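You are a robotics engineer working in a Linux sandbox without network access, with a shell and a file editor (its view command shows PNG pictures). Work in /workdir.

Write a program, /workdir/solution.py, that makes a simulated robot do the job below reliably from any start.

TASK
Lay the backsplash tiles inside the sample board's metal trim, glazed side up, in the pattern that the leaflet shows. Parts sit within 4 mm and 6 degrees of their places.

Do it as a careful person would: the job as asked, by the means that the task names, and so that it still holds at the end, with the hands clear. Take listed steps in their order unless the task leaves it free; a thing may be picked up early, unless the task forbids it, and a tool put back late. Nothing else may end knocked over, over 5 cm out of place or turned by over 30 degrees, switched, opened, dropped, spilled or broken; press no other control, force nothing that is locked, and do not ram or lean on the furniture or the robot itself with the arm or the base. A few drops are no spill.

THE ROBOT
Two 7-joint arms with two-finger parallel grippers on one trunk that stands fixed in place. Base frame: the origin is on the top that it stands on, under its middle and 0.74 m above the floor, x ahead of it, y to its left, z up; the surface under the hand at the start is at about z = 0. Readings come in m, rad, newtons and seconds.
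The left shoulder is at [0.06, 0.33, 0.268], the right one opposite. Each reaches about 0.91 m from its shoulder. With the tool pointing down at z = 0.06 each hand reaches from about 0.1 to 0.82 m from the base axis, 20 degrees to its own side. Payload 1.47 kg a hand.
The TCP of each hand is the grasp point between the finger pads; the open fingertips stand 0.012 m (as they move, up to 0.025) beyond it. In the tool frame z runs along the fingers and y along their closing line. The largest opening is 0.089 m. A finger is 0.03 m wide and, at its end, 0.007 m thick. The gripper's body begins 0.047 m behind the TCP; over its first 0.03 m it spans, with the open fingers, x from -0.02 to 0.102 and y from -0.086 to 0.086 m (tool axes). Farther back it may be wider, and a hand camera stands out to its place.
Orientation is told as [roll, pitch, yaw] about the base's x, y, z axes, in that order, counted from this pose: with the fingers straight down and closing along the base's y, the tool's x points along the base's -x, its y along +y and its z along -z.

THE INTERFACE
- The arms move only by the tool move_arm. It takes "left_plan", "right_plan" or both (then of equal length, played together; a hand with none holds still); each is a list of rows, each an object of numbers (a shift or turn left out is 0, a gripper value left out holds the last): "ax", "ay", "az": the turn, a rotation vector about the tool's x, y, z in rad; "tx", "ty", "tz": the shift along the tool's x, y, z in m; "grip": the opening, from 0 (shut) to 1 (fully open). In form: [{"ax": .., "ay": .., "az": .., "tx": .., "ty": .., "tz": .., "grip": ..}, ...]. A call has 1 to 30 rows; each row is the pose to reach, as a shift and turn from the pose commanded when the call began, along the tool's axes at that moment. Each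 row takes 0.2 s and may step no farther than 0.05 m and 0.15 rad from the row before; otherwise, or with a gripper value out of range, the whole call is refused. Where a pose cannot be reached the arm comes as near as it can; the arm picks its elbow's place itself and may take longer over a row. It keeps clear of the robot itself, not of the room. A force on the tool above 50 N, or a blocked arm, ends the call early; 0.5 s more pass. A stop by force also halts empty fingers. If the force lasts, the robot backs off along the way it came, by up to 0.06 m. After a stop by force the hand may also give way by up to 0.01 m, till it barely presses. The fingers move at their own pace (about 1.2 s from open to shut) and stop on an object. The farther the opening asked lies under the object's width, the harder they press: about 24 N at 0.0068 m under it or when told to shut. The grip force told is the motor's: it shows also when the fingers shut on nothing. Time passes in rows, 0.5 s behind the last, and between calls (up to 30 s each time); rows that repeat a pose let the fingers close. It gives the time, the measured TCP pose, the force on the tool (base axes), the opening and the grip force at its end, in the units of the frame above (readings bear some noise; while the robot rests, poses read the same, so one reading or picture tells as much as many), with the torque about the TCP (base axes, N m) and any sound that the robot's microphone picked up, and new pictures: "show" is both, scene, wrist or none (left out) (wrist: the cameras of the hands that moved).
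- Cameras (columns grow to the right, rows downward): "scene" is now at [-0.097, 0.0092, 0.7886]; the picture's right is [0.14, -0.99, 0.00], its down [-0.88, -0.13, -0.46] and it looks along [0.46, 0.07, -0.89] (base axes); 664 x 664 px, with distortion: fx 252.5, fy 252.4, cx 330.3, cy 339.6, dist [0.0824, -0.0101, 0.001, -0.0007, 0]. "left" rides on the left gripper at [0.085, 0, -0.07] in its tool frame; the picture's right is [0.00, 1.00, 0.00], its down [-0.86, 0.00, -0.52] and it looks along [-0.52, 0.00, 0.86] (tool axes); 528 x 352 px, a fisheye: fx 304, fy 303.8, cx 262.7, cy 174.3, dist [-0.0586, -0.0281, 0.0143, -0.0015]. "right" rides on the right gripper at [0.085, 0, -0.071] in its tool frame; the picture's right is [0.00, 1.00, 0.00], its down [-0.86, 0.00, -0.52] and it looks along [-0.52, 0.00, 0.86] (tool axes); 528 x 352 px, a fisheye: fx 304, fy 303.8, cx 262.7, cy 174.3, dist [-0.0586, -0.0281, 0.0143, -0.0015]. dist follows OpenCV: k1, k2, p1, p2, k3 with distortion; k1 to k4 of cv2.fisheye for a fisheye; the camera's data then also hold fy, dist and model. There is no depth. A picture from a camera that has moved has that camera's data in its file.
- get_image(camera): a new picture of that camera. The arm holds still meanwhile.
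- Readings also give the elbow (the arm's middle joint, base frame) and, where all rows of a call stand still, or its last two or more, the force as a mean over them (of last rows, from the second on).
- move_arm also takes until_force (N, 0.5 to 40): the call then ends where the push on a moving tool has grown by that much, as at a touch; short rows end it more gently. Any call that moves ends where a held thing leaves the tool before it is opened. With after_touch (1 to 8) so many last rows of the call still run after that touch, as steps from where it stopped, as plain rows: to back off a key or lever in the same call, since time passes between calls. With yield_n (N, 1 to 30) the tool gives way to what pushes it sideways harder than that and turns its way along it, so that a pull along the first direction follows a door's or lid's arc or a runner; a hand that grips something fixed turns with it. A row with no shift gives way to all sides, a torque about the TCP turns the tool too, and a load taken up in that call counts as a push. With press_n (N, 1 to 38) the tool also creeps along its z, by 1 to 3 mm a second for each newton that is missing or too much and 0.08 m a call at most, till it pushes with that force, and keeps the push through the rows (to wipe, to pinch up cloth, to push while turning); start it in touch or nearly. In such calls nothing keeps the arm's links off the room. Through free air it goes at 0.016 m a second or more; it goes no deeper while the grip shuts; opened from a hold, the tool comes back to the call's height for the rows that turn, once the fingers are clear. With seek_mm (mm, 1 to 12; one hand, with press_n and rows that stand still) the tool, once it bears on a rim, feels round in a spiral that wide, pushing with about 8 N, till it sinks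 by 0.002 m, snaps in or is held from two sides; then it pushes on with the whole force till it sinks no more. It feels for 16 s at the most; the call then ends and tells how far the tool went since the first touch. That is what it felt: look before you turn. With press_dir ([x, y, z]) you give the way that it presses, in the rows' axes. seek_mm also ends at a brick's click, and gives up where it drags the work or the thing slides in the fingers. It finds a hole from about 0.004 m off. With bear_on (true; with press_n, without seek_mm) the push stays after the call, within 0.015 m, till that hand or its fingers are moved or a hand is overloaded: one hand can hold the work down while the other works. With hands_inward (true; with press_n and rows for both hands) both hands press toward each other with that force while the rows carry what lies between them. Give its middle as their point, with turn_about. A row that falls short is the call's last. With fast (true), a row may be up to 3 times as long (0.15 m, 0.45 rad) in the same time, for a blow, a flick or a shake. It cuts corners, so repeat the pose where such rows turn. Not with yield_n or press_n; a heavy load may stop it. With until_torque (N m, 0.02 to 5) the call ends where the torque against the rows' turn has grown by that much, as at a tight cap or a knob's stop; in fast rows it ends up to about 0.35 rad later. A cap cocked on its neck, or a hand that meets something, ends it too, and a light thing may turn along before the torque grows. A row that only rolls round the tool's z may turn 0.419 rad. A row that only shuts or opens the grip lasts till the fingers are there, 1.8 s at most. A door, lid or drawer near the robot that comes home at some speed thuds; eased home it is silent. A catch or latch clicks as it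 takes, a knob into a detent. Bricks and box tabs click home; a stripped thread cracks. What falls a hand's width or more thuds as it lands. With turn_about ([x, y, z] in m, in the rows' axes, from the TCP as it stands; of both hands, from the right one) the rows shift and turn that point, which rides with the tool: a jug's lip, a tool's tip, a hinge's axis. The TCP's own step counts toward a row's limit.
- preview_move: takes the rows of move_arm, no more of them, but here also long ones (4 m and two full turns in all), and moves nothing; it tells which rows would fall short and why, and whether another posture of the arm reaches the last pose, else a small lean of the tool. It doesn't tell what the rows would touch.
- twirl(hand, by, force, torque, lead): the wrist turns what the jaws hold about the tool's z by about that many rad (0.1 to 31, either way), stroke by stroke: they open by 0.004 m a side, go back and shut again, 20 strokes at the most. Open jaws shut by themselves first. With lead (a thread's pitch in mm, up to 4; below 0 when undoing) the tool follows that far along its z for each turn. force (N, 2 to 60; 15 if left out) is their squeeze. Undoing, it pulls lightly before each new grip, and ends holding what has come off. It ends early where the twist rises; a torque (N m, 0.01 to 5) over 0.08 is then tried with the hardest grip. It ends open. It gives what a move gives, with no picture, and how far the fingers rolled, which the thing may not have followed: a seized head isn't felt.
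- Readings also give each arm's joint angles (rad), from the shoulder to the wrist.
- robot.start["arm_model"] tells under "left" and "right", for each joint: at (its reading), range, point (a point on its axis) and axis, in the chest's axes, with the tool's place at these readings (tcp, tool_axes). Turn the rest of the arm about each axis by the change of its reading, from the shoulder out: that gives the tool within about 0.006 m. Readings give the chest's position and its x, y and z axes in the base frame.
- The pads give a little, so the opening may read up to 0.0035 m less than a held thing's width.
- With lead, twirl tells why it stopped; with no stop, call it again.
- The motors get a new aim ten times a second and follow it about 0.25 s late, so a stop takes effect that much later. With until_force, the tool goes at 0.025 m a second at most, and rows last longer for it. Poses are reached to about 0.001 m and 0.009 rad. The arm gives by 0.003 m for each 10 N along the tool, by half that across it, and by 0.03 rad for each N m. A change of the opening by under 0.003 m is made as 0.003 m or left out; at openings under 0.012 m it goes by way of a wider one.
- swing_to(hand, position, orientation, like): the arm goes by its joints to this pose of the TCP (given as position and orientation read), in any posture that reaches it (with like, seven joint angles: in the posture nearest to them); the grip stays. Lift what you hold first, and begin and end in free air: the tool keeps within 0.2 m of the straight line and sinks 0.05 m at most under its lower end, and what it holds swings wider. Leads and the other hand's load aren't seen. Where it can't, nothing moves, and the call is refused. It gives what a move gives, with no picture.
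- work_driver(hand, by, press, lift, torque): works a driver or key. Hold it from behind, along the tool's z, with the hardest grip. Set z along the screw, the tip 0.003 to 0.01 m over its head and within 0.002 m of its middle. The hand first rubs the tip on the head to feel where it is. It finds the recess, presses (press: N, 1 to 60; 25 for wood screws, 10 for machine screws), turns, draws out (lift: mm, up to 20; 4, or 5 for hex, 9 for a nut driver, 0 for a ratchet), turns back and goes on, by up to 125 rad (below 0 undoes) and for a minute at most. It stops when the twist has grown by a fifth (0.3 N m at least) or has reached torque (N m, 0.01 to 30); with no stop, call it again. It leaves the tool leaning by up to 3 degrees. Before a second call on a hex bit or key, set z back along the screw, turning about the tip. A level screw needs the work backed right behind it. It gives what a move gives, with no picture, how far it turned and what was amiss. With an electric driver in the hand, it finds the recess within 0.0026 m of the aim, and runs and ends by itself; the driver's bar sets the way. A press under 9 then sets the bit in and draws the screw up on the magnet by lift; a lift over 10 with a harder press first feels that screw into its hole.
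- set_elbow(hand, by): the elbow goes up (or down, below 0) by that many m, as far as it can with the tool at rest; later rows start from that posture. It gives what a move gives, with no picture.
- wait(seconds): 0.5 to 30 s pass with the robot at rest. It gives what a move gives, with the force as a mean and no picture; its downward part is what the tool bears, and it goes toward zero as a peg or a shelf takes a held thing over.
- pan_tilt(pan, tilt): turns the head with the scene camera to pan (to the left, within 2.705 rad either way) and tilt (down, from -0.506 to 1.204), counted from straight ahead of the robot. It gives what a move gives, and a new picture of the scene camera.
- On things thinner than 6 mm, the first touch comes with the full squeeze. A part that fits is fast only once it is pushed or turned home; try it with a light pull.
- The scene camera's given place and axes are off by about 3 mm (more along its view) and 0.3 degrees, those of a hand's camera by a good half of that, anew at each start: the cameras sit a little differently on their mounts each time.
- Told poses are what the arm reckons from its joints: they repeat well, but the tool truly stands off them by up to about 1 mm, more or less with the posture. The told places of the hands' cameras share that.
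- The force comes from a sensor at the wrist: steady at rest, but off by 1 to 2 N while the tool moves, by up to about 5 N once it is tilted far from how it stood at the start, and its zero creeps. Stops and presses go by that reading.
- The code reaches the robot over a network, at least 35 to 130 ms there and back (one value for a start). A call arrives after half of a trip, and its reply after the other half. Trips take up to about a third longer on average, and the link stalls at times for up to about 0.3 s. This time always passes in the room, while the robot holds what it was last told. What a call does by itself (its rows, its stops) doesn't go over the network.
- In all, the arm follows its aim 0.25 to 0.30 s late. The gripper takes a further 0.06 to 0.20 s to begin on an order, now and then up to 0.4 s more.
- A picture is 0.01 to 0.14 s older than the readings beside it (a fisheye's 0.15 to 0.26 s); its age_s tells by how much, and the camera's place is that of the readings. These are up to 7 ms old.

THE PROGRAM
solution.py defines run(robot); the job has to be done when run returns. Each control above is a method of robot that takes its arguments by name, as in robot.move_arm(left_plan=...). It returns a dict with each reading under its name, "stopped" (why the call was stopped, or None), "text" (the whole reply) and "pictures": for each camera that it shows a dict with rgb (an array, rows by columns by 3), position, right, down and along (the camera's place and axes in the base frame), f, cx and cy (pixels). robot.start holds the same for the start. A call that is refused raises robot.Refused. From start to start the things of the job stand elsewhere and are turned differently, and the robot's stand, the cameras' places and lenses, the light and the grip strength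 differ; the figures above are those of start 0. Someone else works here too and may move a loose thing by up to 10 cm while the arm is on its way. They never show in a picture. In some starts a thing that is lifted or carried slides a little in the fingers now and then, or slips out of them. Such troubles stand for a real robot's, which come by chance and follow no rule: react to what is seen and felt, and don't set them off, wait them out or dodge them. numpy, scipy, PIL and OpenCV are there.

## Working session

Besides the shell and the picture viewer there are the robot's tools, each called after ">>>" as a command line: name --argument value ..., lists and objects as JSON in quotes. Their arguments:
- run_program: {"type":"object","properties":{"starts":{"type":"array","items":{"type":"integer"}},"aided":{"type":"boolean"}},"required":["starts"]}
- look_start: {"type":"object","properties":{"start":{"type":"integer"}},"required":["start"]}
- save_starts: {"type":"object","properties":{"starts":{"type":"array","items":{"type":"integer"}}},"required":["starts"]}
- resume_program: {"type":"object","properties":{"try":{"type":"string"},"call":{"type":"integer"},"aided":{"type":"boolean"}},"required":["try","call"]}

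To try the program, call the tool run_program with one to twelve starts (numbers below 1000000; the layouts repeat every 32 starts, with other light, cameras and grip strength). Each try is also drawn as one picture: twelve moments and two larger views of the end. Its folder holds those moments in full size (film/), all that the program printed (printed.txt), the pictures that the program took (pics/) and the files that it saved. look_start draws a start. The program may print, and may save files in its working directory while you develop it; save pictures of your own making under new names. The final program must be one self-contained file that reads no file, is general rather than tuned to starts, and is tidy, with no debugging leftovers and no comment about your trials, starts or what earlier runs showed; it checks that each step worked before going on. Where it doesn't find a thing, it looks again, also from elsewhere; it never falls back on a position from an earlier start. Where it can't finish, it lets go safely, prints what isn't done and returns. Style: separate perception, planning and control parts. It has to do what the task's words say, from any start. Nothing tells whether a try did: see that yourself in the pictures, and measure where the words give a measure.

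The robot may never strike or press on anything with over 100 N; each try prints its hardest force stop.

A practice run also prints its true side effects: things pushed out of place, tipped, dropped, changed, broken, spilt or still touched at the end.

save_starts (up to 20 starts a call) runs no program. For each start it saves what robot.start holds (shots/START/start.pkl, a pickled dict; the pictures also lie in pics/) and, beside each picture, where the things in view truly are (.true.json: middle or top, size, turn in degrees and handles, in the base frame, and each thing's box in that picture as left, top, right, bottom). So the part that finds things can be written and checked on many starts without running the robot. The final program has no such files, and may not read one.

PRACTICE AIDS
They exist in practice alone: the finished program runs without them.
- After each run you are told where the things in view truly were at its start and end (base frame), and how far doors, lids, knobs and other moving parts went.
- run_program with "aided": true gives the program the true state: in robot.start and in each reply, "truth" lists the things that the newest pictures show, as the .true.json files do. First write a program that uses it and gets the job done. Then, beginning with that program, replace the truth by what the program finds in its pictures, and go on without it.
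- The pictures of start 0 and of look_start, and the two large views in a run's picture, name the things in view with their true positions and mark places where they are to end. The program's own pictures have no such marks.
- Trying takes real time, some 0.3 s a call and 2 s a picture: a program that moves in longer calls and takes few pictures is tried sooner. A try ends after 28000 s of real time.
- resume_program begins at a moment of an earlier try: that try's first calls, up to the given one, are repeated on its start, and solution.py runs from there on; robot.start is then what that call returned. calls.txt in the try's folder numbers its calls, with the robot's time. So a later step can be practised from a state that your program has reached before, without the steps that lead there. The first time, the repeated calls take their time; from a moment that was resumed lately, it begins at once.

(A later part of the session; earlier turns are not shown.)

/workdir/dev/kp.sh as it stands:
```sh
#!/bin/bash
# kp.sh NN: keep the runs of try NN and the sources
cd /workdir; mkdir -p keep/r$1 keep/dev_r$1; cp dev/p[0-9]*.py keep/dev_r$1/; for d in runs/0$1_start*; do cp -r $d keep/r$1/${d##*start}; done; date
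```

>>> run_program --starts '[187,134,151,130,135,137,138,139,140,142,147,154]'

```text
start 187: the program ran to its end; ended at 527 s after 367 calls; force stops 0; side effects: none; picture: runs/035_start187/film.png
truly, at the start (base frame, m): tile sample board middle [0.288, -0.201, 0.015], turned -97.0 degrees; angled tile middle [0.383, -0.446, 0.006], turned -89.0 degrees; angled tile middle [0.564, 0.213, 0.006], turned -118.0 degrees; liner tile middle [0.486, -0.246, 0.006], turned -3.0 degrees; mini subway tile middle [0.36, 0.084, 0.006], turned -76.0 degrees; mini subway tile middle [0.492, -0.668, 0.006], turned -5.0 degrees; flower tile middle [0.503, 0.111, 0.006], turned -57.0 degrees; mini subway tile middle [0.481, -0.08, 0.006], turned -180.0 degrees; mini subway tile middle [0.165, -0.588, 0.006], turned -95.0 degrees; liner tile middle [0.263, 0.281, 0.006], turned 149.0 degrees; angled tile middle [0.532, -0.519, 0.006], turned 124.0 degrees; angled tile middle [0.189, 0.079, 0.006], turned 49.0 degrees; leaflet middle [0.671, -0.219, 0.133], turned -88.0 degrees
truly, at the end (base frame, m): tile sample board middle [0.288, -0.201, 0.015], turned -97.0 degrees; angled tile middle [0.304, -0.33, 0.026], turned 83.0 degrees; angled tile middle [0.336, -0.081, 0.026], turned 83.0 degrees; liner tile middle [0.305, -0.114, 0.026], turned 83.0 degrees; mini subway tile middle [0.326, -0.154, 0.026], turned -97.0 degrees; mini subway tile middle [0.263, -0.246, 0.026], turned 82.0 degrees; flower tile middle [0.293, -0.2, 0.026], turned -98.0 degrees; mini subway tile middle [0.247, -0.169, 0.026], turned 173.0 degrees; mini subway tile middle [0.341, -0.231, 0.026], turned -7.0 degrees; liner tile middle [0.283, -0.288, 0.026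], turned 83.0 degrees; angled tile middle [0.252, -0.323, 0.026], turned -97.0 degrees; angled tile middle [0.284, -0.074, 0.026], turned -97.0 degrees
All tiles are laid.

start 134: the program ran to its end; ended at 573 s after 377 calls; force stops 0; side effects: none; picture: runs/035_start134/film.png
truly, at the start (base frame, m): tile sample board middle [0.279, 0.124, 0.015], turned 91.0 degrees; angled tile middle [0.275, -0.155, 0.006], turned 154.0 degrees; angled tile middle [0.601, 0.38, 0.006], turned -67.0 degrees; liner tile middle [0.419, -0.385, 0.006], turned 114.0 degrees; mini subway tile middle [0.22, 0.345, 0.006], turned -91.0 degrees; mini subway tile middle [0.326, -0.27, 0.006], turned 73.0 degrees; flower tile middle [0.494, 0.136, 0.006], turned -100.0 degrees; mini subway tile middle [0.477, 0.245, 0.006], turned -81.0 degrees; mini subway tile middle [0.492, -0.112, 0.006], turned -86.0 degrees; liner tile middle [0.408, 0.569, 0.006], turned 149.0 degrees; angled tile middle [0.627, -0.241, 0.006], turned -76.0 degrees; angled tile middle [0.146, 0.48, 0.006], turned -130.0 degrees; leaflet middle [0.675, 0.031, 0.133], turned -91.0 degrees
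truly, at the end (base frame, m): tile sample board middle [0.279, 0.124, 0.015], turned 91.0 degrees; angled tile middle [0.301, -0.002, 0.026], turned 91.0 degrees; angled tile middle [0.249, -0.003, 0.026], turned -89.0 degrees; liner tile middle [0.272, 0.21, 0.026], turned -89.0 degrees; mini subway tile middle [0.298, 0.172, 0.026], turned -89.0 degrees; mini subway tile middle [0.222, 0.147, 0.026], turned -179.0 degrees; flower tile middle [0.275, 0.122, 0.026], turned -89.0 degrees; mini subway tile middle [0.248, 0.07, 0.026], turned -89.0 degrees; mini subway tile middle [0.324, 0.097, 0.026], turned 1.0 degrees; liner tile middle [0.273, 0.034, 0.026], turned 91.0 degrees; angled tile middle [0.298, 0.25, 0.026], turned 91.0 degrees; angled tile middle [0.246, 0.249, 0.026], turned -89.0 degrees
All tiles are laid.

start 151: the program ran to its end; ended at 438 s after 340 calls; force stops 0; side effects: none; picture: runs/035_start151/film.png
truly, at the start (base frame, m): tile sample board middle [0.349, -0.1, 0.015], turned -90.0 degrees; angled tile middle [0.077, -0.13, 0.006], turned -25.0 degrees; angled tile middle [0.514, 0.279, 0.006], turned 20.0 degrees; liner tile middle [0.16, -0.49, 0.006], turned 5.0 degrees; mini subway tile middle [0.395, 0.132, 0.006], turned -103.0 degrees; mini subway tile middle [0.431, -0.562, 0.006], turned -46.0 degrees; flower tile middle [0.507, -0.037, 0.006], turned 78.0 degrees; mini subway tile middle [0.517, 0.125, 0.006], turned 168.0 degrees; mini subway tile middle [0.298, -0.351, 0.006], turned -44.0 degrees; liner tile middle [0.38, 0.29, 0.006], turned 80.0 degrees; angled tile middle [0.501, -0.363, 0.006], turned -35.0 degrees; angled tile middle [0.228, 0.268, 0.006], turned 90.0 degrees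; leaflet middle [0.677, -0.1, 0.133], turned -90.0 degrees
truly, at the end (base frame, m): tile sample board middle [0.349, -0.1, 0.015], turned -90.0 degrees; angled tile middle [0.378, -0.225, 0.026], turned 90.0 degrees; angled tile middle [0.329, -0.226, 0.026], turned -90.0 degrees; liner tile middle [0.356, -0.186, 0.026], turned 90.0 degrees; mini subway tile middle [0.381, -0.049, 0.026], turned -90.0 degrees; mini subway tile middle [0.331, -0.149, 0.026], turned 90.0 degrees; flower tile middle [0.356, -0.099, 0.026], turned 90.0 degrees; mini subway tile middle [0.304, -0.074, 0.026], turned 180.0 degrees; mini subway tile middle [0.406, -0.124, 0.026], turned 0.0 degrees; liner tile middle [0.355, -0.011, 0.026], turned 90.0 degrees; angled tile middle [0.381, 0.026, 0.026], turned 90.0 degrees; angled tile middle [0.329, 0.026, 0.026], turned -90.0 degrees
All tiles are laid.

start 130: the program ran to its end; ended at 457 s after 335 calls; force stops 0; side effects: none; picture: runs/035_start130/film.png
truly, at the start (base frame, m): tile sample board middle [0.324, 0.109, 0.015], turned -94.0 degrees; angled tile middle [0.254, -0.185, 0.006], turned -61.0 degrees; angled tile middle [0.472, 0.446, 0.006], turned -103.0 degrees; liner tile middle [0.441, -0.348, 0.006], turned 33.0 degrees; mini subway tile middle [0.325, 0.378, 0.006], turned -110.0 degrees; mini subway tile middle [0.261, -0.347, 0.006], turned 23.0 degrees; flower tile middle [0.524, 0.054, 0.006], turned 126.0 degrees; mini subway tile middle [0.484, 0.355, 0.006], turned -97.0 degrees; mini subway tile middle [0.423, -0.122, 0.006], turned 87.0 degrees; liner tile middle [0.478, 0.572, 0.006], turned -60.0 degrees; angled tile middle [0.566, -0.225, 0.006], turned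 -64.0 degrees; angled tile middle [0.153, 0.494, 0.006], turned -26.0 degrees; leaflet middle [0.681, 0.07, 0.133], turned -89.0 degrees
truly, at the end (base frame, m): tile sample board middle [0.324, 0.109, 0.015], turned -94.0 degrees; angled tile middle [0.313, 0.236, 0.026], turned -93.0 degrees; angled tile middle [0.364, 0.233, 0.026], turned 86.0 degrees; liner tile middle [0.324, 0.023, 0.026], turned 86.0 degrees; mini subway tile middle [0.281, 0.139, 0.026], turned 176.0 degrees; mini subway tile middle [0.302, 0.061, 0.026], turned 86.0 degrees; flower tile middle [0.33, 0.109, 0.026], turned 176.0 degrees; mini subway tile middle [0.359, 0.158, 0.026], turned -94.0 degrees; mini subway tile middle [0.379, 0.082, 0.026], turned 176.0 degrees; liner tile middle [0.335, 0.197, 0.026], turned -94.0 degrees; angled tile middle [0.296, -0.014, 0.026], turned -93.0 degrees; angled tile middle [0.347, -0.018, 0.026], turned 87.0 degrees
All tiles are laid.

start 135: the program ran to its end; ended at 434 s after 323 calls; force stops 0; side effects: none; picture: runs/035_start135/film.png
truly, at the start (base frame, m): tile sample board middle [0.324, 0.003, 0.015], turned -94.0 degrees; angled tile middle [0.257, -0.251, 0.006], turned 136.0 degrees; angled tile middle [0.532, 0.37, 0.006], turned -108.0 degrees; liner tile middle [0.455, -0.51, 0.006], turned -160.0 degrees; mini subway tile middle [0.373, 0.304, 0.006], turned 95.0 degrees; mini subway tile middle [0.371, -0.28, 0.006], turned -157.0 degrees; flower tile middle [0.507, 0.107, 0.006], turned 139.0 degrees; mini subway tile middle [0.51, 0.228, 0.006], turned -173.0 degrees; mini subway tile middle [0.514, -0.073, 0.006], turned 22.0 degrees; liner tile middle [0.389, 0.527, 0.006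], turned -114.0 degrees; angled tile middle [0.497, -0.332, 0.006], turned 150.0 degrees; angled tile middle [0.243, 0.262, 0.006], turned -83.0 degrees; leaflet middle [0.679, -0.055, 0.133], turned -89.0 degrees
truly, at the end (base frame, m): tile sample board middle [0.324, 0.003, 0.015], turned -94.0 degrees; angled tile middle [0.314, 0.13, 0.026], turned -94.0 degrees; angled tile middle [0.295, -0.121, 0.026], turned -94.0 degrees; liner tile middle [0.336, 0.09, 0.026], turned -94.0 degrees; mini subway tile middle [0.302, -0.044, 0.026], turned 85.0 degrees; mini subway tile middle [0.281, 0.032, 0.026], turned 176.0 degrees; flower tile middle [0.329, 0.003, 0.026], turned 86.0 degrees; mini subway tile middle [0.379, -0.025, 0.026], turned 176.0 degrees; mini subway tile middle [0.36, 0.051, 0.026], turned 86.0 degrees; liner tile middle [0.323, -0.084, 0.026], turned 85.0 degrees; angled tile middle [0.364, 0.126, 0.026], turned 86.0 degrees; angled tile middle [0.347, -0.125, 0.026], turned 86.0 degrees
All tiles are laid.

start 137: the program ran to its end; ended at 466 s after 318 calls; force stops 0; side effects: none; picture: runs/035_start137/film.png
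truly, at the start (base frame, m): tile sample board middle [0.349, 0.0, 0.015], turned -90.0 degrees; angled tile middle [0.166, -0.185, 0.006], turned 126.0 degrees; angled tile middle [0.064, 0.121, 0.006], turned 156.0 degrees; liner tile middle [0.457, -0.347, 0.006], turned -2.0 degrees; mini subway tile middle [0.609, 0.287, 0.006], turned 100.0 degrees; mini subway tile middle [0.228, -0.348, 0.006], turned -84.0 degrees; flower tile middle [0.52, 0.038, 0.006], turned -115.0 degrees; mini subway tile middle [0.411, 0.242, 0.006], turned 80.0 degrees; mini subway tile middle [0.421, -0.22, 0.006], turned -85.0 degrees; liner tile middle [0.417, 0.457, 0.006], turned -111.0 degrees; angled tile middle [0.555, -0.354, 0.006], turned -132.0 degrees; angled tile middle [0.243, 0.334, 0.006], turned -53.0 degrees; leaflet middle [0.665, -0.046, 0.133], turned -90.0 degrees
truly, at the end (base frame, m): tile sample board middle [0.349, 0.0, 0.015], turned -90.0 degrees; angled tile middle [0.329, 0.126, 0.026], turned -90.0 degrees; angled tile middle [0.329, -0.126, 0.026], turned -90.0 degrees; liner tile middle [0.356, 0.089, 0.026], turned 90.0 degrees; mini subway tile middle [0.304, 0.026, 0.026], turned 0.0 degrees; mini subway tile middle [0.332, -0.048, 0.026], turned -90.0 degrees; flower tile middle [0.354, 0.001, 0.026], turned -90.0 degrees; mini subway tile middle [0.381, 0.051, 0.026], turned 90.0 degrees; mini subway tile middle [0.406, -0.023, 0.026], turned 0.0 degrees; liner tile middle [0.356, -0.087, 0.026], turned 90.0 degrees; angled tile middle [0.381, 0.126, 0.026], turned 90.0 degrees; angled tile middle [0.38, -0.126, 0.026], turned 90.0 degrees
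All tiles are laid.

start 138: the program ran to its end; ended at 456 s after 326 calls; force stops 0; side effects: none; picture: runs/035_start138/film.png
truly, at the start (base frame, m): tile sample board middle [0.367, 0.114, 0.015], turned -94.0 degrees; angled tile middle [0.132, -0.041, 0.006], turned -96.0 degrees; angled tile middle [0.362, 0.629, 0.006], turned -94.0 degrees; liner tile middle [0.318, -0.342, 0.006], turned -56.0 degrees; mini subway tile middle [0.168, 0.412, 0.006], turned -4.0 degrees; mini subway tile middle [0.157, -0.225, 0.006], turned 22.0 degrees; flower tile middle [0.534, 0.079, 0.006], turned -68.0 degrees; mini subway tile middle [0.51, 0.361, 0.006], turned -94.0 degrees; mini subway tile middle [0.435, -0.166, 0.006], turned 68.0 degrees; liner tile middle [0.528, 0.464, 0.006], turned 49.0 degrees; angled tile middle [0.621, -0.27, 0.006], turned 33.0 degrees; angled tile middle [0.334, 0.438, 0.006], turned -73.0 degrees; leaflet middle [0.679, 0.08, 0.133], turned -90.0 degrees
truly, at the end (base frame, m): tile sample board middle [0.367, 0.114, 0.015], turned -94.0 degrees; angled tile middle [0.392, -0.014, 0.026], turned 87.0 degrees; angled tile middle [0.407, 0.237, 0.026], turned 86.0 degrees; liner tile middle [0.369, 0.027, 0.026], turned -94.0 degrees; mini subway tile middle [0.345, 0.066, 0.026], turned -94.0 degrees; mini subway tile middle [0.423, 0.087, 0.026], turned -4.0 degrees; flower tile middle [0.373, 0.114, 0.026], turned -3.0 degrees; mini subway tile middle [0.402, 0.162, 0.026], turned -94.0 degrees; mini subway tile middle [0.324, 0.143, 0.026], turned 176.0 degrees; liner tile middle [0.378, 0.202, 0.026], turned 87.0 degrees; angled tile middle [0.34, -0.01, 0.026], turned -94.0 degrees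; angled tile middle [0.355, 0.24, 0.026], turned -94.0 degrees
All tiles are laid.

start 139: the program ran to its end; ended at 552 s after 400 calls; force stops 0; side effects: none; picture: runs/035_start139/film.png
truly, at the start (base frame, m): tile sample board middle [0.249, -0.05, 0.015], turned -90.0 degrees; angled tile middle [0.245, -0.303, 0.006], turned -66.0 degrees; angled tile middle [0.411, 0.382, 0.006], turned 122.0 degrees; liner tile middle [0.205, -0.483, 0.006], turned -179.0 degrees; mini subway tile middle [0.07, 0.165, 0.006], turned -9.0 degrees; mini subway tile middle [0.045, -0.215, 0.006], turned -170.0 degrees; flower tile middle [0.424, -0.07, 0.006], turned 69.0 degrees; mini subway tile middle [0.49, 0.203, 0.006], turned 102.0 degrees; mini subway tile middle [0.404, -0.307, 0.006], turned 94.0 degrees; liner tile middle [0.178, 0.365, 0.006], turned -6.0 degrees; angled tile middle [0.336, -0.422, 0.006], turned 76.0 degrees; angled tile middle [0.252, 0.267, 0.006], turned 5.0 degrees; leaflet middle [0.579, -0.07, 0.133], turned -90.0 degrees
truly, at the end (base frame, m): tile sample board middle [0.249, -0.05, 0.015], turned -90.0 degrees; angled tile middle [0.281, -0.174, 0.026], turned 90.0 degrees; angled tile middle [0.281, 0.076, 0.026], turned 90.0 degrees; liner tile middle [0.254, 0.039, 0.026], turned -90.0 degrees; mini subway tile middle [0.306, -0.073, 0.026], turned 0.0 degrees; mini subway tile middle [0.23, -0.099, 0.026], turned -90.0 degrees; flower tile middle [0.255, -0.048, 0.026], turned 91.0 degrees; mini subway tile middle [0.204, -0.023, 0.026], turned 0.0 degrees; mini subway tile middle [0.28, 0.002, 0.026], turned 89.0 degrees; liner tile middle [0.256, -0.137, 0.026], turned -90.0 degrees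; angled tile middle [0.229, -0.175, 0.026], turned -90.0 degrees; angled tile middle [0.229, 0.076, 0.026], turned -90.0 degrees
All tiles are laid.

start 140: the program ran to its end; ended at 457 s after 333 calls; force stops 0; side effects: none; picture: runs/035_start140/film.png
truly, at the start (base frame, m): tile sample board middle [0.213, 0.013, 0.015], turned -95.0 degrees; angled tile middle [0.216, -0.233, 0.006], turned -67.0 degrees; angled tile middle [0.51, 0.294, 0.006], turned -88.0 degrees; liner tile middle [0.341, -0.458, 0.006], turned -96.0 degrees; mini subway tile middle [0.353, 0.263, 0.006], turned -84.0 degrees; mini subway tile middle [0.37, -0.332, 0.006], turned -100.0 degrees; flower tile middle [0.419, -0.036, 0.006], turned -164.0 degrees; mini subway tile middle [0.439, 0.097, 0.006], turned 157.0 degrees; mini subway tile middle [0.401, -0.152, 0.006], turned -17.0 degrees; liner tile middle [0.348, 0.363, 0.006], turned 75.0 degrees; angled tile middle [0.604, -0.357, 0.006], turned 50.0 degrees; angled tile middle [0.202, 0.311, 0.006], turned -114.0 degrees; leaflet middle [0.66, -0.024, 0.133], turned -90.0 degrees
truly, at the end (base frame, m): tile sample board middle [0.213, 0.013, 0.015], turned -95.0 degrees; angled tile middle [0.205, 0.14, 0.026], turned -95.0 degrees; angled tile middle [0.183, -0.111, 0.026], turned -95.0 degrees; liner tile middle [0.212, -0.073, 0.026], turned -95.0 degrees; mini subway tile middle [0.171, 0.043, 0.026], turned 175.0 degrees; mini subway tile middle [0.191, -0.034, 0.026], turned -95.0 degrees; flower tile middle [0.219, 0.015, 0.026], turned 173.0 degrees; mini subway tile middle [0.25, 0.063, 0.026], turned 85.0 degrees; mini subway tile middle [0.268, -0.016, 0.026],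 turned -5.0 degrees; liner tile middle [0.226, 0.101, 0.026], turned 85.0 degrees; angled tile middle [0.256, 0.136, 0.026], turned 85.0 degrees; angled tile middle [0.234, -0.115, 0.026], turned 85.0 degrees
All tiles are laid.

start 142: the program ran to its end; ended at 538 s after 372 calls; force stops 0; side effects: none; picture: runs/035_start142/film.png
truly, at the start (base frame, m): tile sample board middle [0.205, 0.019, 0.015], turned -87.0 degrees; angled tile middle [0.178, -0.265, 0.006], turned -95.0 degrees; angled tile middle [0.496, 0.334, 0.006], turned -122.0 degrees; liner tile middle [0.286, -0.415, 0.006], turned -179.0 degrees; mini subway tile middle [0.447, 0.204, 0.006], turned -112.0 degrees; mini subway tile middle [0.416, -0.157, 0.006], turned 82.0 degrees; flower tile middle [0.409, 0.028, 0.006], turned -128.0 degrees; mini subway tile middle [0.272, 0.523, 0.006], turned -112.0 degrees; mini subway tile middle [0.396, -0.247, 0.006], turned 110.0 degrees; liner tile middle [0.334, 0.428, 0.006], turned -106.0 degrees; angled tile middle [0.386, -0.392, 0.006], turned 52.0 degrees; angled tile middle [0.182, 0.378, 0.006], turned 132.0 degrees; leaflet middle [0.629, -0.02, 0.133], turned -90.0 degrees
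truly, at the end (base frame, m): tile sample board middle [0.205, 0.019, 0.015], turned -87.0 degrees; angled tile middle [0.242, -0.104, 0.026], turned 93.0 degrees; angled tile middle [0.23, 0.145, 0.026], turned 93.0 degrees; liner tile middle [0.215, -0.067, 0.026], turned -88.0 degrees; mini subway tile middle [0.159, 0.043, 0.026], turned -177.0 degrees; mini subway tile middle [0.234, 0.072, 0.026], turned 93.0 degrees; flower tile middle [0.211, 0.02, 0.026], turned -177.0 degrees; mini subway tile middle [0.188, -0.031, 0.026], turned 93.0 degrees; mini subway tile middle [0.263, -0.002, 0.026], turned -177.0 degrees; liner tile middle [0.208, 0.107, 0.026], turned 93.0 degrees; angled tile middle [0.191, -0.108, 0.026], turned -87.0 degrees; angled tile middle [0.179, 0.143, 0.026], turned -88.0 degrees
All tiles are laid.

start 147: the program ran to its end; ended at 511 s after 378 calls; force stops 0; side effects: none; picture: runs/035_start147/film.png
truly, at the start (base frame, m): tile sample board middle [0.346, -0.019, 0.015], turned -90.0 degrees; angled tile middle [0.309, -0.248, 0.006], turned -83.0 degrees; angled tile middle [0.559, 0.335, 0.006], turned -71.0 degrees; liner tile middle [0.556, -0.368, 0.006], turned -91.0 degrees; mini subway tile middle [0.218, 0.243, 0.006], turned -114.0 degrees; mini subway tile middle [0.298, -0.328, 0.006], turned -94.0 degrees; flower tile middle [0.513, 0.069, 0.006], turned 36.0 degrees; mini subway tile middle [0.391, 0.253, 0.006], turned -107.0 degrees; mini subway tile middle [0.184, -0.399, 0.006], turned 166.0 degrees; liner tile middle [0.365, 0.527, 0.006], turned 139.0 degrees; angled tile middle [0.511, -0.131, 0.006], turned -10.0 degrees; angled tile middle [0.351, 0.355, 0.006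], turned -60.0 degrees; leaflet middle [0.671, 0.041, 0.133], turned -90.0 degrees
truly, at the end (base frame, m): tile sample board middle [0.346, -0.019, 0.015], turned -90.0 degrees; angled tile middle [0.379, -0.145, 0.026], turned 91.0 degrees; angled tile middle [0.327, -0.145, 0.026], turned -90.0 degrees; liner tile middle [0.353, -0.104, 0.026], turned -89.0 degrees; mini subway tile middle [0.403, -0.041, 0.026], turned -180.0 degrees; mini subway tile middle [0.302, 0.007, 0.026], turned 0.0 degrees; flower tile middle [0.352, -0.018, 0.026], turned 0.0 degrees; mini subway tile middle [0.377, 0.034, 0.026], turned -90.0 degrees; mini subway tile middle [0.328, -0.068, 0.026], turned -90.0 degrees; liner tile middle [0.352, 0.07, 0.026], turned 91.0 degrees; angled tile middle [0.376, 0.107, 0.026], turned 91.0 degrees; angled tile middle [0.325, 0.107, 0.026], turned -89.0 degrees
All tiles are laid.

start 154: the program ran to its end; ended at 525 s after 365 calls; force stops 0; side effects: none; picture: runs/035_start154/film.png
truly, at the start (base frame, m): tile sample board middle [0.282, 0.064, 0.015], turned -179.0 degrees; angled tile middle [0.238, -0.121, 0.006], turned -93.0 degrees; angled tile middle [0.376, 0.457, 0.006], turned -90.0 degrees; liner tile middle [0.394, -0.291, 0.006], turned 123.0 degrees; mini subway tile middle [0.375, 0.252, 0.006], turned 178.0 degrees; mini subway tile middle [0.178, -0.222, 0.006], turned 119.0 degrees; flower tile middle [0.407, 0.361, 0.006], turned 82.0 degrees; mini subway tile middle [0.524, 0.42, 0.006], turned -74.0 degrees; mini subway tile middle [0.388, -0.101, 0.006], turned -102.0 degrees; liner tile middle [0.239, 0.286, 0.006], turned -142.0 degrees; angled tile middle [0.528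, -0.18, 0.006], turned -103.0 degrees; angled tile middle [0.133, 0.491, 0.006], turned 62.0 degrees; leaflet middle [0.586, 0.115, 0.133], turned -92.0 degrees
truly, at the end (base frame, m): tile sample board middle [0.282, 0.064, 0.015], turned -179.0 degrees; angled tile middle [0.408, 0.086, 0.026], turned -179.0 degrees; angled tile middle [0.408, 0.035, 0.026], turned 1.0 degrees; liner tile middle [0.371, 0.06, 0.026], turned -179.0 degrees; mini subway tile middle [0.308, 0.109, 0.026], turned 91.0 degrees; mini subway tile middle [0.233, 0.083, 0.026], turned -179.0 degrees; flower tile middle [0.284, 0.059, 0.026], turned 1.0 degrees; mini subway tile middle [0.258, 0.007, 0.026], turned -89.0 degrees; mini subway tile middle [0.334, 0.033, 0.026], turned 1.0 degrees; liner tile middle [0.195, 0.057, 0.026], turned -179.0 degrees; angled tile middle [0.156, 0.082, 0.026], turned -179.0 degrees; angled tile middle [0.157, 0.03, 0.026], turned 1.0 degrees
All tiles are laid.
```

```bash
cd /workdir && dev/kp.sh 35 2>&1 | tail -2; ls runs/035_start187 | head -20; cat > /tmp/chk35.py <<'EOF'
import numpy as np
from scipy.optimize import linear_sum_assignment
D = {
187:((0.288,-0.201,-97),"a .304 -.33 83;a .336 -.081 83;l .305 -.114 83;s .326 -.154 -97;s .263 -.246 82;f .293 -.2 -98;s .247 -.169 173;s .341 -.231 -7;l .283 -.288 83;a .252 -.323 -97;a .284 -.074 -97"),
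134:((0.279,0.124,91),"a .301 -.002 91;a .249 -.003 -89;l .272 .21 -89;s .298 .172 -89;s .222 .147 -179;f .275 .122 -89;s .248 .07 -89;s .324 .097 1;l .273 .034 91;a .298 .25 91;a .246 .249 -89"),
151:((0.349,-0.1,-90),"a .378 -.225 90;a .329 -.226 -90;l .356 -.186 90;s .381 -.049 -90;s .331 -.149 90;f .356 -.099 90;s .304 -.074 180;s .406 -.124 0;l .355 -.011 90;a .381 .026 90;a .329 .026 -90"),
130:((0.324,0.109,-94),"a .313 .236 -93;a .364 .233 86;l .324 .023 86;s .281 .139 176;s .302 .061 86;f .33 .109 176;s .359 .158 -94;s .379 .082 176;l .335 .197 -94;a .296 -.014 -93;a .347 -.018 87"),
135:((0.324,0.003,-94),"a .314 .13 -94;a .295 -.121 -94;l .336 .09 -94;s .302 -.044 85;s .281 .032 176;f .329 .003 86;s .379 -.025 176;s .36 .051 86;l .323 -.084 85;a .364 .126 86;a .347 -.125 86"),
137:((0.349,0.0,-90),"a .329 .126 -90;a .329 -.126 -90;l .356 .089 90;s .304 .026 0;s .332 -.048 -90;f .354 .001 -90;s .381 .051 90;s .406 -.023 0;l .356 -.087 90;a .381 .126 90;a .38 -.126 90"),
138:((0.367,0.114,-94),"a .392 -.014 87;a .407 .237 86;l .369 .027 -94;s .345 .066 -94;s .423 .087 -4;f .373 .114 -3;s .402 .162 -94;s .324 .143 176;l .378 .202 87;a .34 -.01 -94;a .355 .24 -94"),
139:((0.249,-0.05,-90),"a .281 -.174 90;a .281 .076 90;l .254 .039 -90;s .306 -.073 0;s .23 -.099 -90;f .255 -.048 91;s .204 -.023 0;s .28 .002 89;l .256 -.137 -90;a .229 -.175 -90;a .229 .076 -90"),
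140:((0.213,0.013,-95),"a .205 .14 -95;a .183 -.111 -95;l .212 -.073 -95;s .171 .043 175;s .191 -.034 -95;f .219 .015 173;s .25 .063 85;s .268 -.016 -5;l .226 .101 85;a .256 .136 85;a .234 -.115 85"),
142:((0.205,0.019,-87),"a .242 -.104 93;a .23 .145 93;l .215 -.067 -88;s .159 .043 -177;s .234 .072 93;f .211 .02 -177;s .188 -.031 93;s .263 -.002 -177;l .208 .107 93;a .191 -.108 -87;a .179 .143 -88"),
147:((0.346,-0.019,-90),"a .379 -.145 91;a .327 -.145 -90;l .353 -.104 -89;s .403 -.041 -180;s .302 .007 0;f .352 -.018 0;s .377 .034 -90;s .328 -.068 -90;l .352 .07 91;a .376 .107 91;a .325 .107 -89"),
154:((0.282,0.064,-179),"a .408 .086 -179;a .408 .035 1;l .371 .06 -179;s .308 .109 91;s .233 .083 -179;f .284 .059 1;s .258 .007 -89;s .334 .033 1;l .195 .057 -179;a .156 .082 -179;a .157 .03 1"),
}
S=[('a',125,25.4,180,360),('a',125,-25.4,0,360),('a',-125,25.4,180,360),('a',-125,-25.4,0,360),('l',87.5,0,0,180),('l',-87.5,0,0,180),('s',-50,25,0,180),('s',50,-25,0,180),('s',-25,-50,90,180),('s',25,50,90,180),('f',0,0,0,90)]
for k,((bx,by,bt),s) in D.items():
    T=[t.split() for t in s.split(';')]
    c,sn=np.cos(np.radians(bt)),np.sin(np.radians(bt))
    P=[]
    for kind,x,y,t in T:
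        dx,dy=float(x)-bx,float(y)-by
        P.append((kind,(c*dx+sn*dy)*1e3,(-sn*dx+c*dy)*1e3-6,float(t)-bt))
    C=np.array([[np.hypot(p[1]-q[1],p[2]-q[2])+(0 if p[0]==q[0] else 1e3) for q in S] for p in P])
    i,j=linear_sum_assignment(C)
    ang=[abs((P[a][3]-S[b][3]+S[b][4]/2)%S[b][4]-S[b][4]/2) for a,b in zip(i,j)]
    print(k,'max off %.1f mm'%C[i,j].max(),'max turn %.0f deg'%max(ang))
EOF
python3 /tmp/chk35.py; for d in runs/035_*; do echo $d $(cat $d/printed.txt | tr '\n' '|'); done
```

```text
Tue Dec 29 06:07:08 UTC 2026
calls.txt
film
film.png
pics
printed.txt
solution.py
187 max off 2.3 mm max turn 1 deg
134 max off 3.6 mm max turn 0 deg
151 max off 2.4 mm max turn 0 deg
130 max off 2.2 mm max turn 1 deg
135 max off 1.6 mm max turn 1 deg
137 max off 2.8 mm max turn 0 deg
138 max off 2.6 mm max turn 1 deg
139 max off 2.2 mm max turn 1 deg
140 max off 3.4 mm max turn 2 deg
142 max off 1.6 mm max turn 1 deg
147 max off 3.2 mm max turn 1 deg
154 max off 2.1 mm max turn 0 deg
runs/035_start130 All tiles are laid.|
runs/035_start134 All tiles are laid.|
runs/035_start135 All tiles are laid.|
runs/035_start137 All tiles are laid.|
runs/035_start138 All tiles are laid.|
runs/035_start139 All tiles are laid.|
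runs/035_start140 All tiles are laid.|
runs/035_start142 All tiles are laid.|
runs/035_start147 All tiles are laid.|
runs/035_start151 All tiles are laid.|
runs/035_start154 All tiles are laid.|
runs/035_start187 All tiles are laid.|
```

View /workdir/runs/035_start134/film.png

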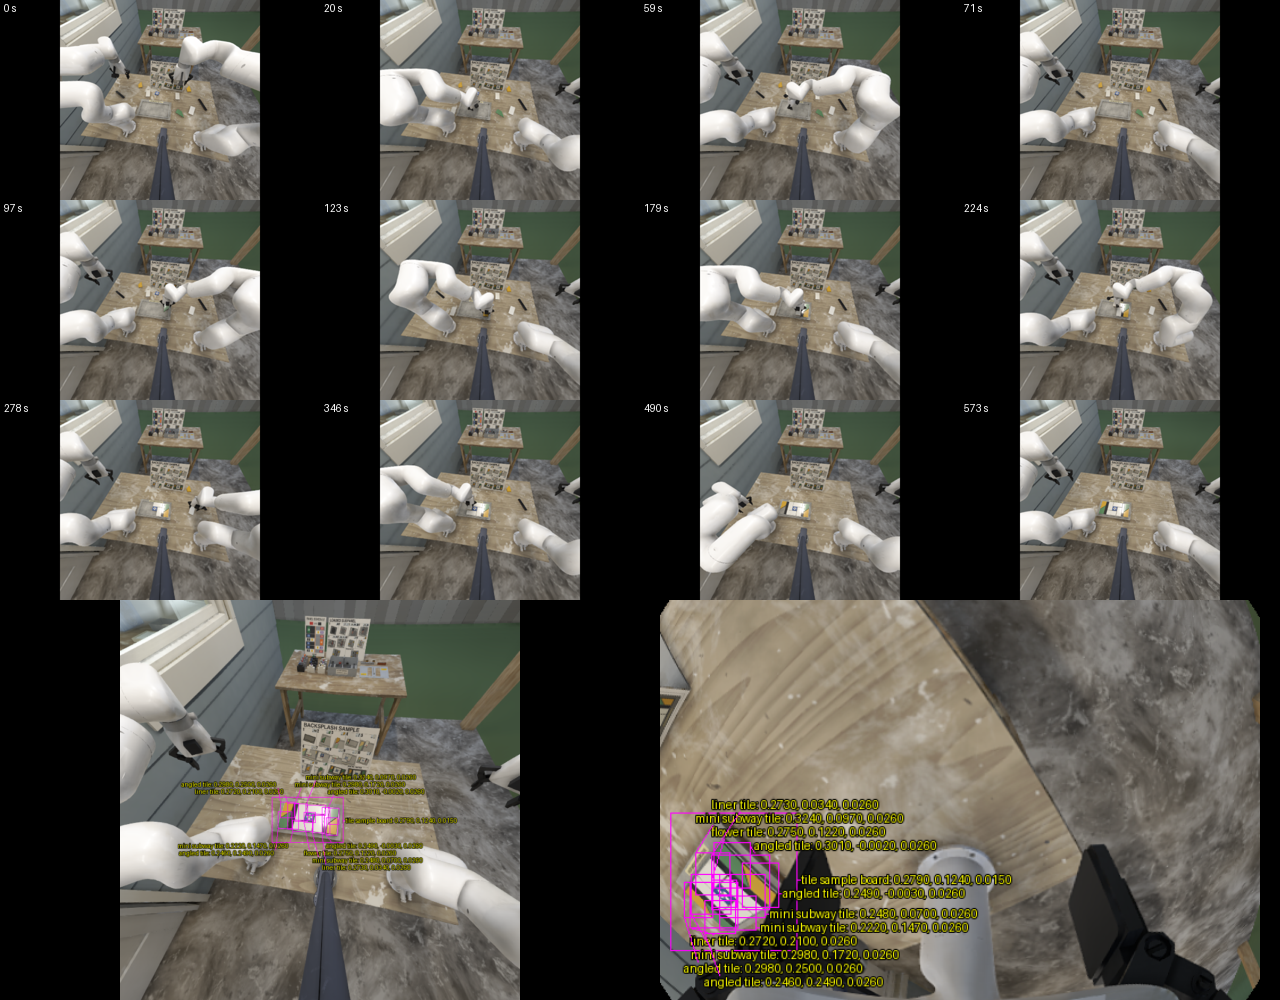

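```bash
cd /workdir && cat >> /tmp/chk35.py <<'EOF'
print()
allo=[]
for k,((bx,by,bt),s) in D.items():
    T=[t.split() for t in s.split(';')]
    c,sn=np.cos(np.radians(bt)),np.sin(np.radians(bt))
    P=[]
    for kind,x,y,t in T:
        dx,dy=float(x)-bx,float(y)-by
        P.append((kind,(c*dx+sn*dy)*1e3,(-sn*dx+c*dy)*1e3-6,float(t)-bt))
    C=np.array([[np.hypot(p[1]-q[1],p[2]-q[2])+(0 if p[0]==q[0] else 1e3) for q in S] for p in P])
    i,j=linear_sum_assignment(C)
    o=np.zeros((11,2))
    for a,b in zip(i,j): o[b]=P[a][1]-S[b][1],P[a][2]-S[b][2]
    allo.append(o)
    print(k,' '.join('%s(%+.1f,%+.1f)'%(S[b][0],*o[b]) for b in range(11)),'mean',o.mean(0).round(1))
allo=np.array(allo); print(allo.mean(0).round(1).T); print(allo.std(0).round(1).T)
EOF
python3 /tmp/chk35.py | tail -17; ls shots | tr '\n' ' '; ls shots/6/pics; cat shots/6/pics/*scene*.true.json | head -40
```

```text
187 a(+1.1,+0.2) a(+0.5,-1.5) a(+0.0,+1.6) a(-0.6,-0.0) l(-0.5,-0.4) l(-0.9,+0.3) s(-1.3,+1.0) s(-2.3,-0.3) s(-1.8,-0.6) s(-1.7,+0.3) f(-1.6,-1.2) mean [-0.8 -0.1]
134 a(+0.6,-0.6) a(+0.6,-1.8) a(-1.5,+0.8) a(-1.4,-0.4) l(-1.4,-0.5) l(-2.4,+1.6) s(-3.5,+0.9) s(-2.3,-0.8) s(-2.8,-0.5) s(-1.0,+0.6) f(-1.9,-2.0) mean [-1.5 -0.2]
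151 a(+0.0,-2.4) a(+1.0,-0.6) a(-1.0,+0.6) a(-1.0,-0.6) l(-1.5,+1.0) l(-1.5,+0.0) s(-1.0,+1.0) s(-1.0,+1.0) s(-1.0,-1.0) s(-1.0,+1.0) f(-1.0,+1.0) mean [-0.8  0.1]
130 a(+0.1,+0.4) a(-0.3,+0.0) a(-1.5,-0.1) a(-0.9,-0.4) l(-1.7,-0.0) l(-1.1,-1.2) s(-1.3,+0.5) s(-0.6,+0.4) s(-1.9,-1.0) s(-1.9,+0.7) f(-0.4,-0.0) mean [-1.1 -0.1]
135 a(+1.1,+0.5) a(+0.7,-0.9) a(-0.5,-0.1) a(-1.0,+0.6) l(-0.6,-0.9) l(-0.1,-0.1) s(-0.4,+1.6) s(-1.6,+0.3) s(-0.9,-0.9) s(-0.9,+0.8) f(-0.3,-1.0) mean [-0.4 -0. ]
137 a(+1.0,-0.4) a(+1.0,-0.6) a(-1.0,+0.6) a(-1.0,-0.6) l(-0.5,+1.0) l(-1.5,+1.0) s(-1.0,+1.0) s(-2.0,+2.0) s(-1.0,-1.0) s(-2.0,+1.0) f(-1.0,-1.0) mean [-0.8  0.3]
138 a(+0.9,+2.5) a(+0.6,+1.1) a(-0.5,-0.1) a(+0.1,-1.4) l(-0.9,+2.1) l(-1.1,-1.2) s(-0.3,+0.6) s(-0.6,+0.4) s(-0.9,-0.9) s(-2.0,+1.7) f(-0.4,-0.0) mean [-0.5  0.4]
139 a(-1.0,+0.6) a(-0.0,-0.6) a(-1.0,+0.6) a(-1.0,-0.6) l(-0.5,+1.0) l(-1.5,-1.0) s(-2.0,+0.0) s(-1.0,+0.0) s(-2.0,-1.0) s(-2.0,+1.0) f(-2.0,+0.0) mean [-1.3  0. ]
140 a(+0.7,+0.7) a(+1.1,+0.3) a(-1.3,+0.7) a(-0.8,+0.4) l(-1.7,+0.5) l(-1.3,-0.7) s(-3.0,+1.5) s(-1.3,+1.2) s(-1.2,-0.5) s(-0.9,+1.3) f(-2.5,-0.2) mean [-1.1  0.5]
142 a(-0.2,-0.9) a(+1.1,-1.2) a(+0.5,+0.2) a(-0.2,-0.1) l(-1.1,-0.5) l(-0.2,+1.6) s(-1.4,+0.7) s(-1.0,-0.6) s(-1.4,-0.7) s(-1.0,+0.8) f(-0.7,+0.0) mean [-0.5 -0.1]
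147 a(+1.0,+1.6) a(+1.0,+0.4) a(-1.0,-1.4) a(-1.0,-1.6) l(-2.5,+1.0) l(-1.5,+0.0) s(-3.0,+0.0) s(-1.0,+1.0) s(-1.0,+0.0) s(-3.0,+1.0) f(-1.0,+0.0) mean [-1.2  0.2]
154 a(+0.6,+0.4) a(+0.7,-0.8) a(-0.5,-0.2) a(-1.4,-0.4) l(-0.4,-0.5) l(-1.4,-0.4) s(-1.5,+0.9) s(-1.3,-0.9) s(-1.8,-0.5) s(-0.0,+0.6) f(-1.9,-1.0) mean [-0.8 -0.3]
[[ 0.5  0.7 -0.8 -0.8 -1.1 -1.2 -1.6 -1.3 -1.5 -1.4 -1.2]
 [ 0.2 -0.5  0.3 -0.4  0.3 -0.   0.8  0.3 -0.7  0.9 -0.4]]
[[0.6 0.4 0.6 0.4 0.6 0.6 1.  0.6 0.6 0.8 0.7]
 [1.2 0.8 0.7 0.6 0.9 0.9 0.5 0.8 0.3 0.4 0.8]]
0 1 10 11 12 13 14 15 2 3 4 5 6 7 8 9 000_left.json
000_left.png
000_left.true.json
000_right.json
000_right.png
000_right.true.json
000_scene.json
000_scene.png
000_scene.true.json
{"time_s": 0.0, "things": [{"name": "tile sample board", "centre": [0.279, 0.124, 0.015], "size": [0.35, 0.21, 0.029], "yaw": 91.0, "tilt": 0, "foot_top_z": [0.0, 0.029], "box": [254, 328, 376, 407]}, {"name": "angled tile", "centre": [0.275, -0.155, 0.006], "size": [0.049, 0.098, 0.012], "yaw": 154.0, "tilt": 0, "foot_top_z": [0.0, 0.012], "box": [387, 367, 416, 398]}, {"name": "angled tile", "centre": [0.601, 0.38, 0.006], "size": [0.049, 0.098, 0.012], "yaw": -67.0, "tilt": 0, "foot_top_z": [0.0, 0.012], "box": [264, 271, 279, 293]}, {"name": "liner tile", "centre": [0.419, -0.385, 0.006], "size": [0.024, 0.149, 0.012], "yaw": 114.0, "tilt": 0, "foot_top_z": [0.0, 0.012], "box": [464, 334, 497, 376]}, {"name": "mini subway tile", "centre": [0.22, 0.345, 0.006], "size": [0.049, 0.099, 0.012], "yaw": -91.0, "tilt": 0, "foot_top_z": [0.0, 0.012], "box": [235, 356, 259, 387]}, {"name": "mini subway tile", "centre": [0.326, -0.27, 0.006], "size": [0.049, 0.099, 0.012], "yaw": 73.0, "tilt": 0, "foot_top_z": [0.0, 0.012], "box": [431, 357, 456, 391]}, {"name": "flower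 tile", "centre": [0.494, 0.136, 0.006], "size": [0.049, 0.049, 0.012], "yaw": -100.0, "tilt": 0, "foot_top_z": [0.0, 0.012], "box": [318, 305, 336, 320]}, {"name": "mini subway tile", "centre": [0.477, 0.245, 0.006], "size": [0.049, 0.099, 0.012], "yaw": -81.0, "tilt": 0, "foot_top_z": [0.0, 0.012], "box": [289, 300, 305, 324]}, {"name": "mini subway tile", "centre": [0.492, -0.112, 0.006], "size": [0.049, 0.099, 0.012], "yaw": -86.0, "tilt": 0, "foot_top_z": [0.0, 0.012], "box": [388, 311, 403, 337]}, {"name": "liner tile", "centre": [0.408, 0.569, 0.006], "size": [0.024, 0.149, 0.012], "yaw": 149.0, "tilt": 0, "foot_top_z": [0.0, 0.012], "box": [188, 300, 220, 326]}, {"name": "angled tile", "centre": [0.627, -0.241, 0.006], "size": [0.049, 0.098, 0.012], "yaw": -76.0, "tilt": 0, "foot_top_z": [0.0, 0.012], "box": [426, 288, 443, 311]}, {"name": "angled tile", "centre": [0.146, 0.48, 0.006], "size": [0.049, 0.098, 0.012], "yaw": -130.0, "tilt": 0, "foot_top_z": [0.0, 0.012]}, {"name": "leaflet", "centre": [0.675, 0.031, 0.133], "size": [0.42, 0.193, 0.265], "yaw": -91.0, "tilt": 0, "foot_top_z": [0.0, 0.265], "box": [304, 201, 420, 309]}]}
```

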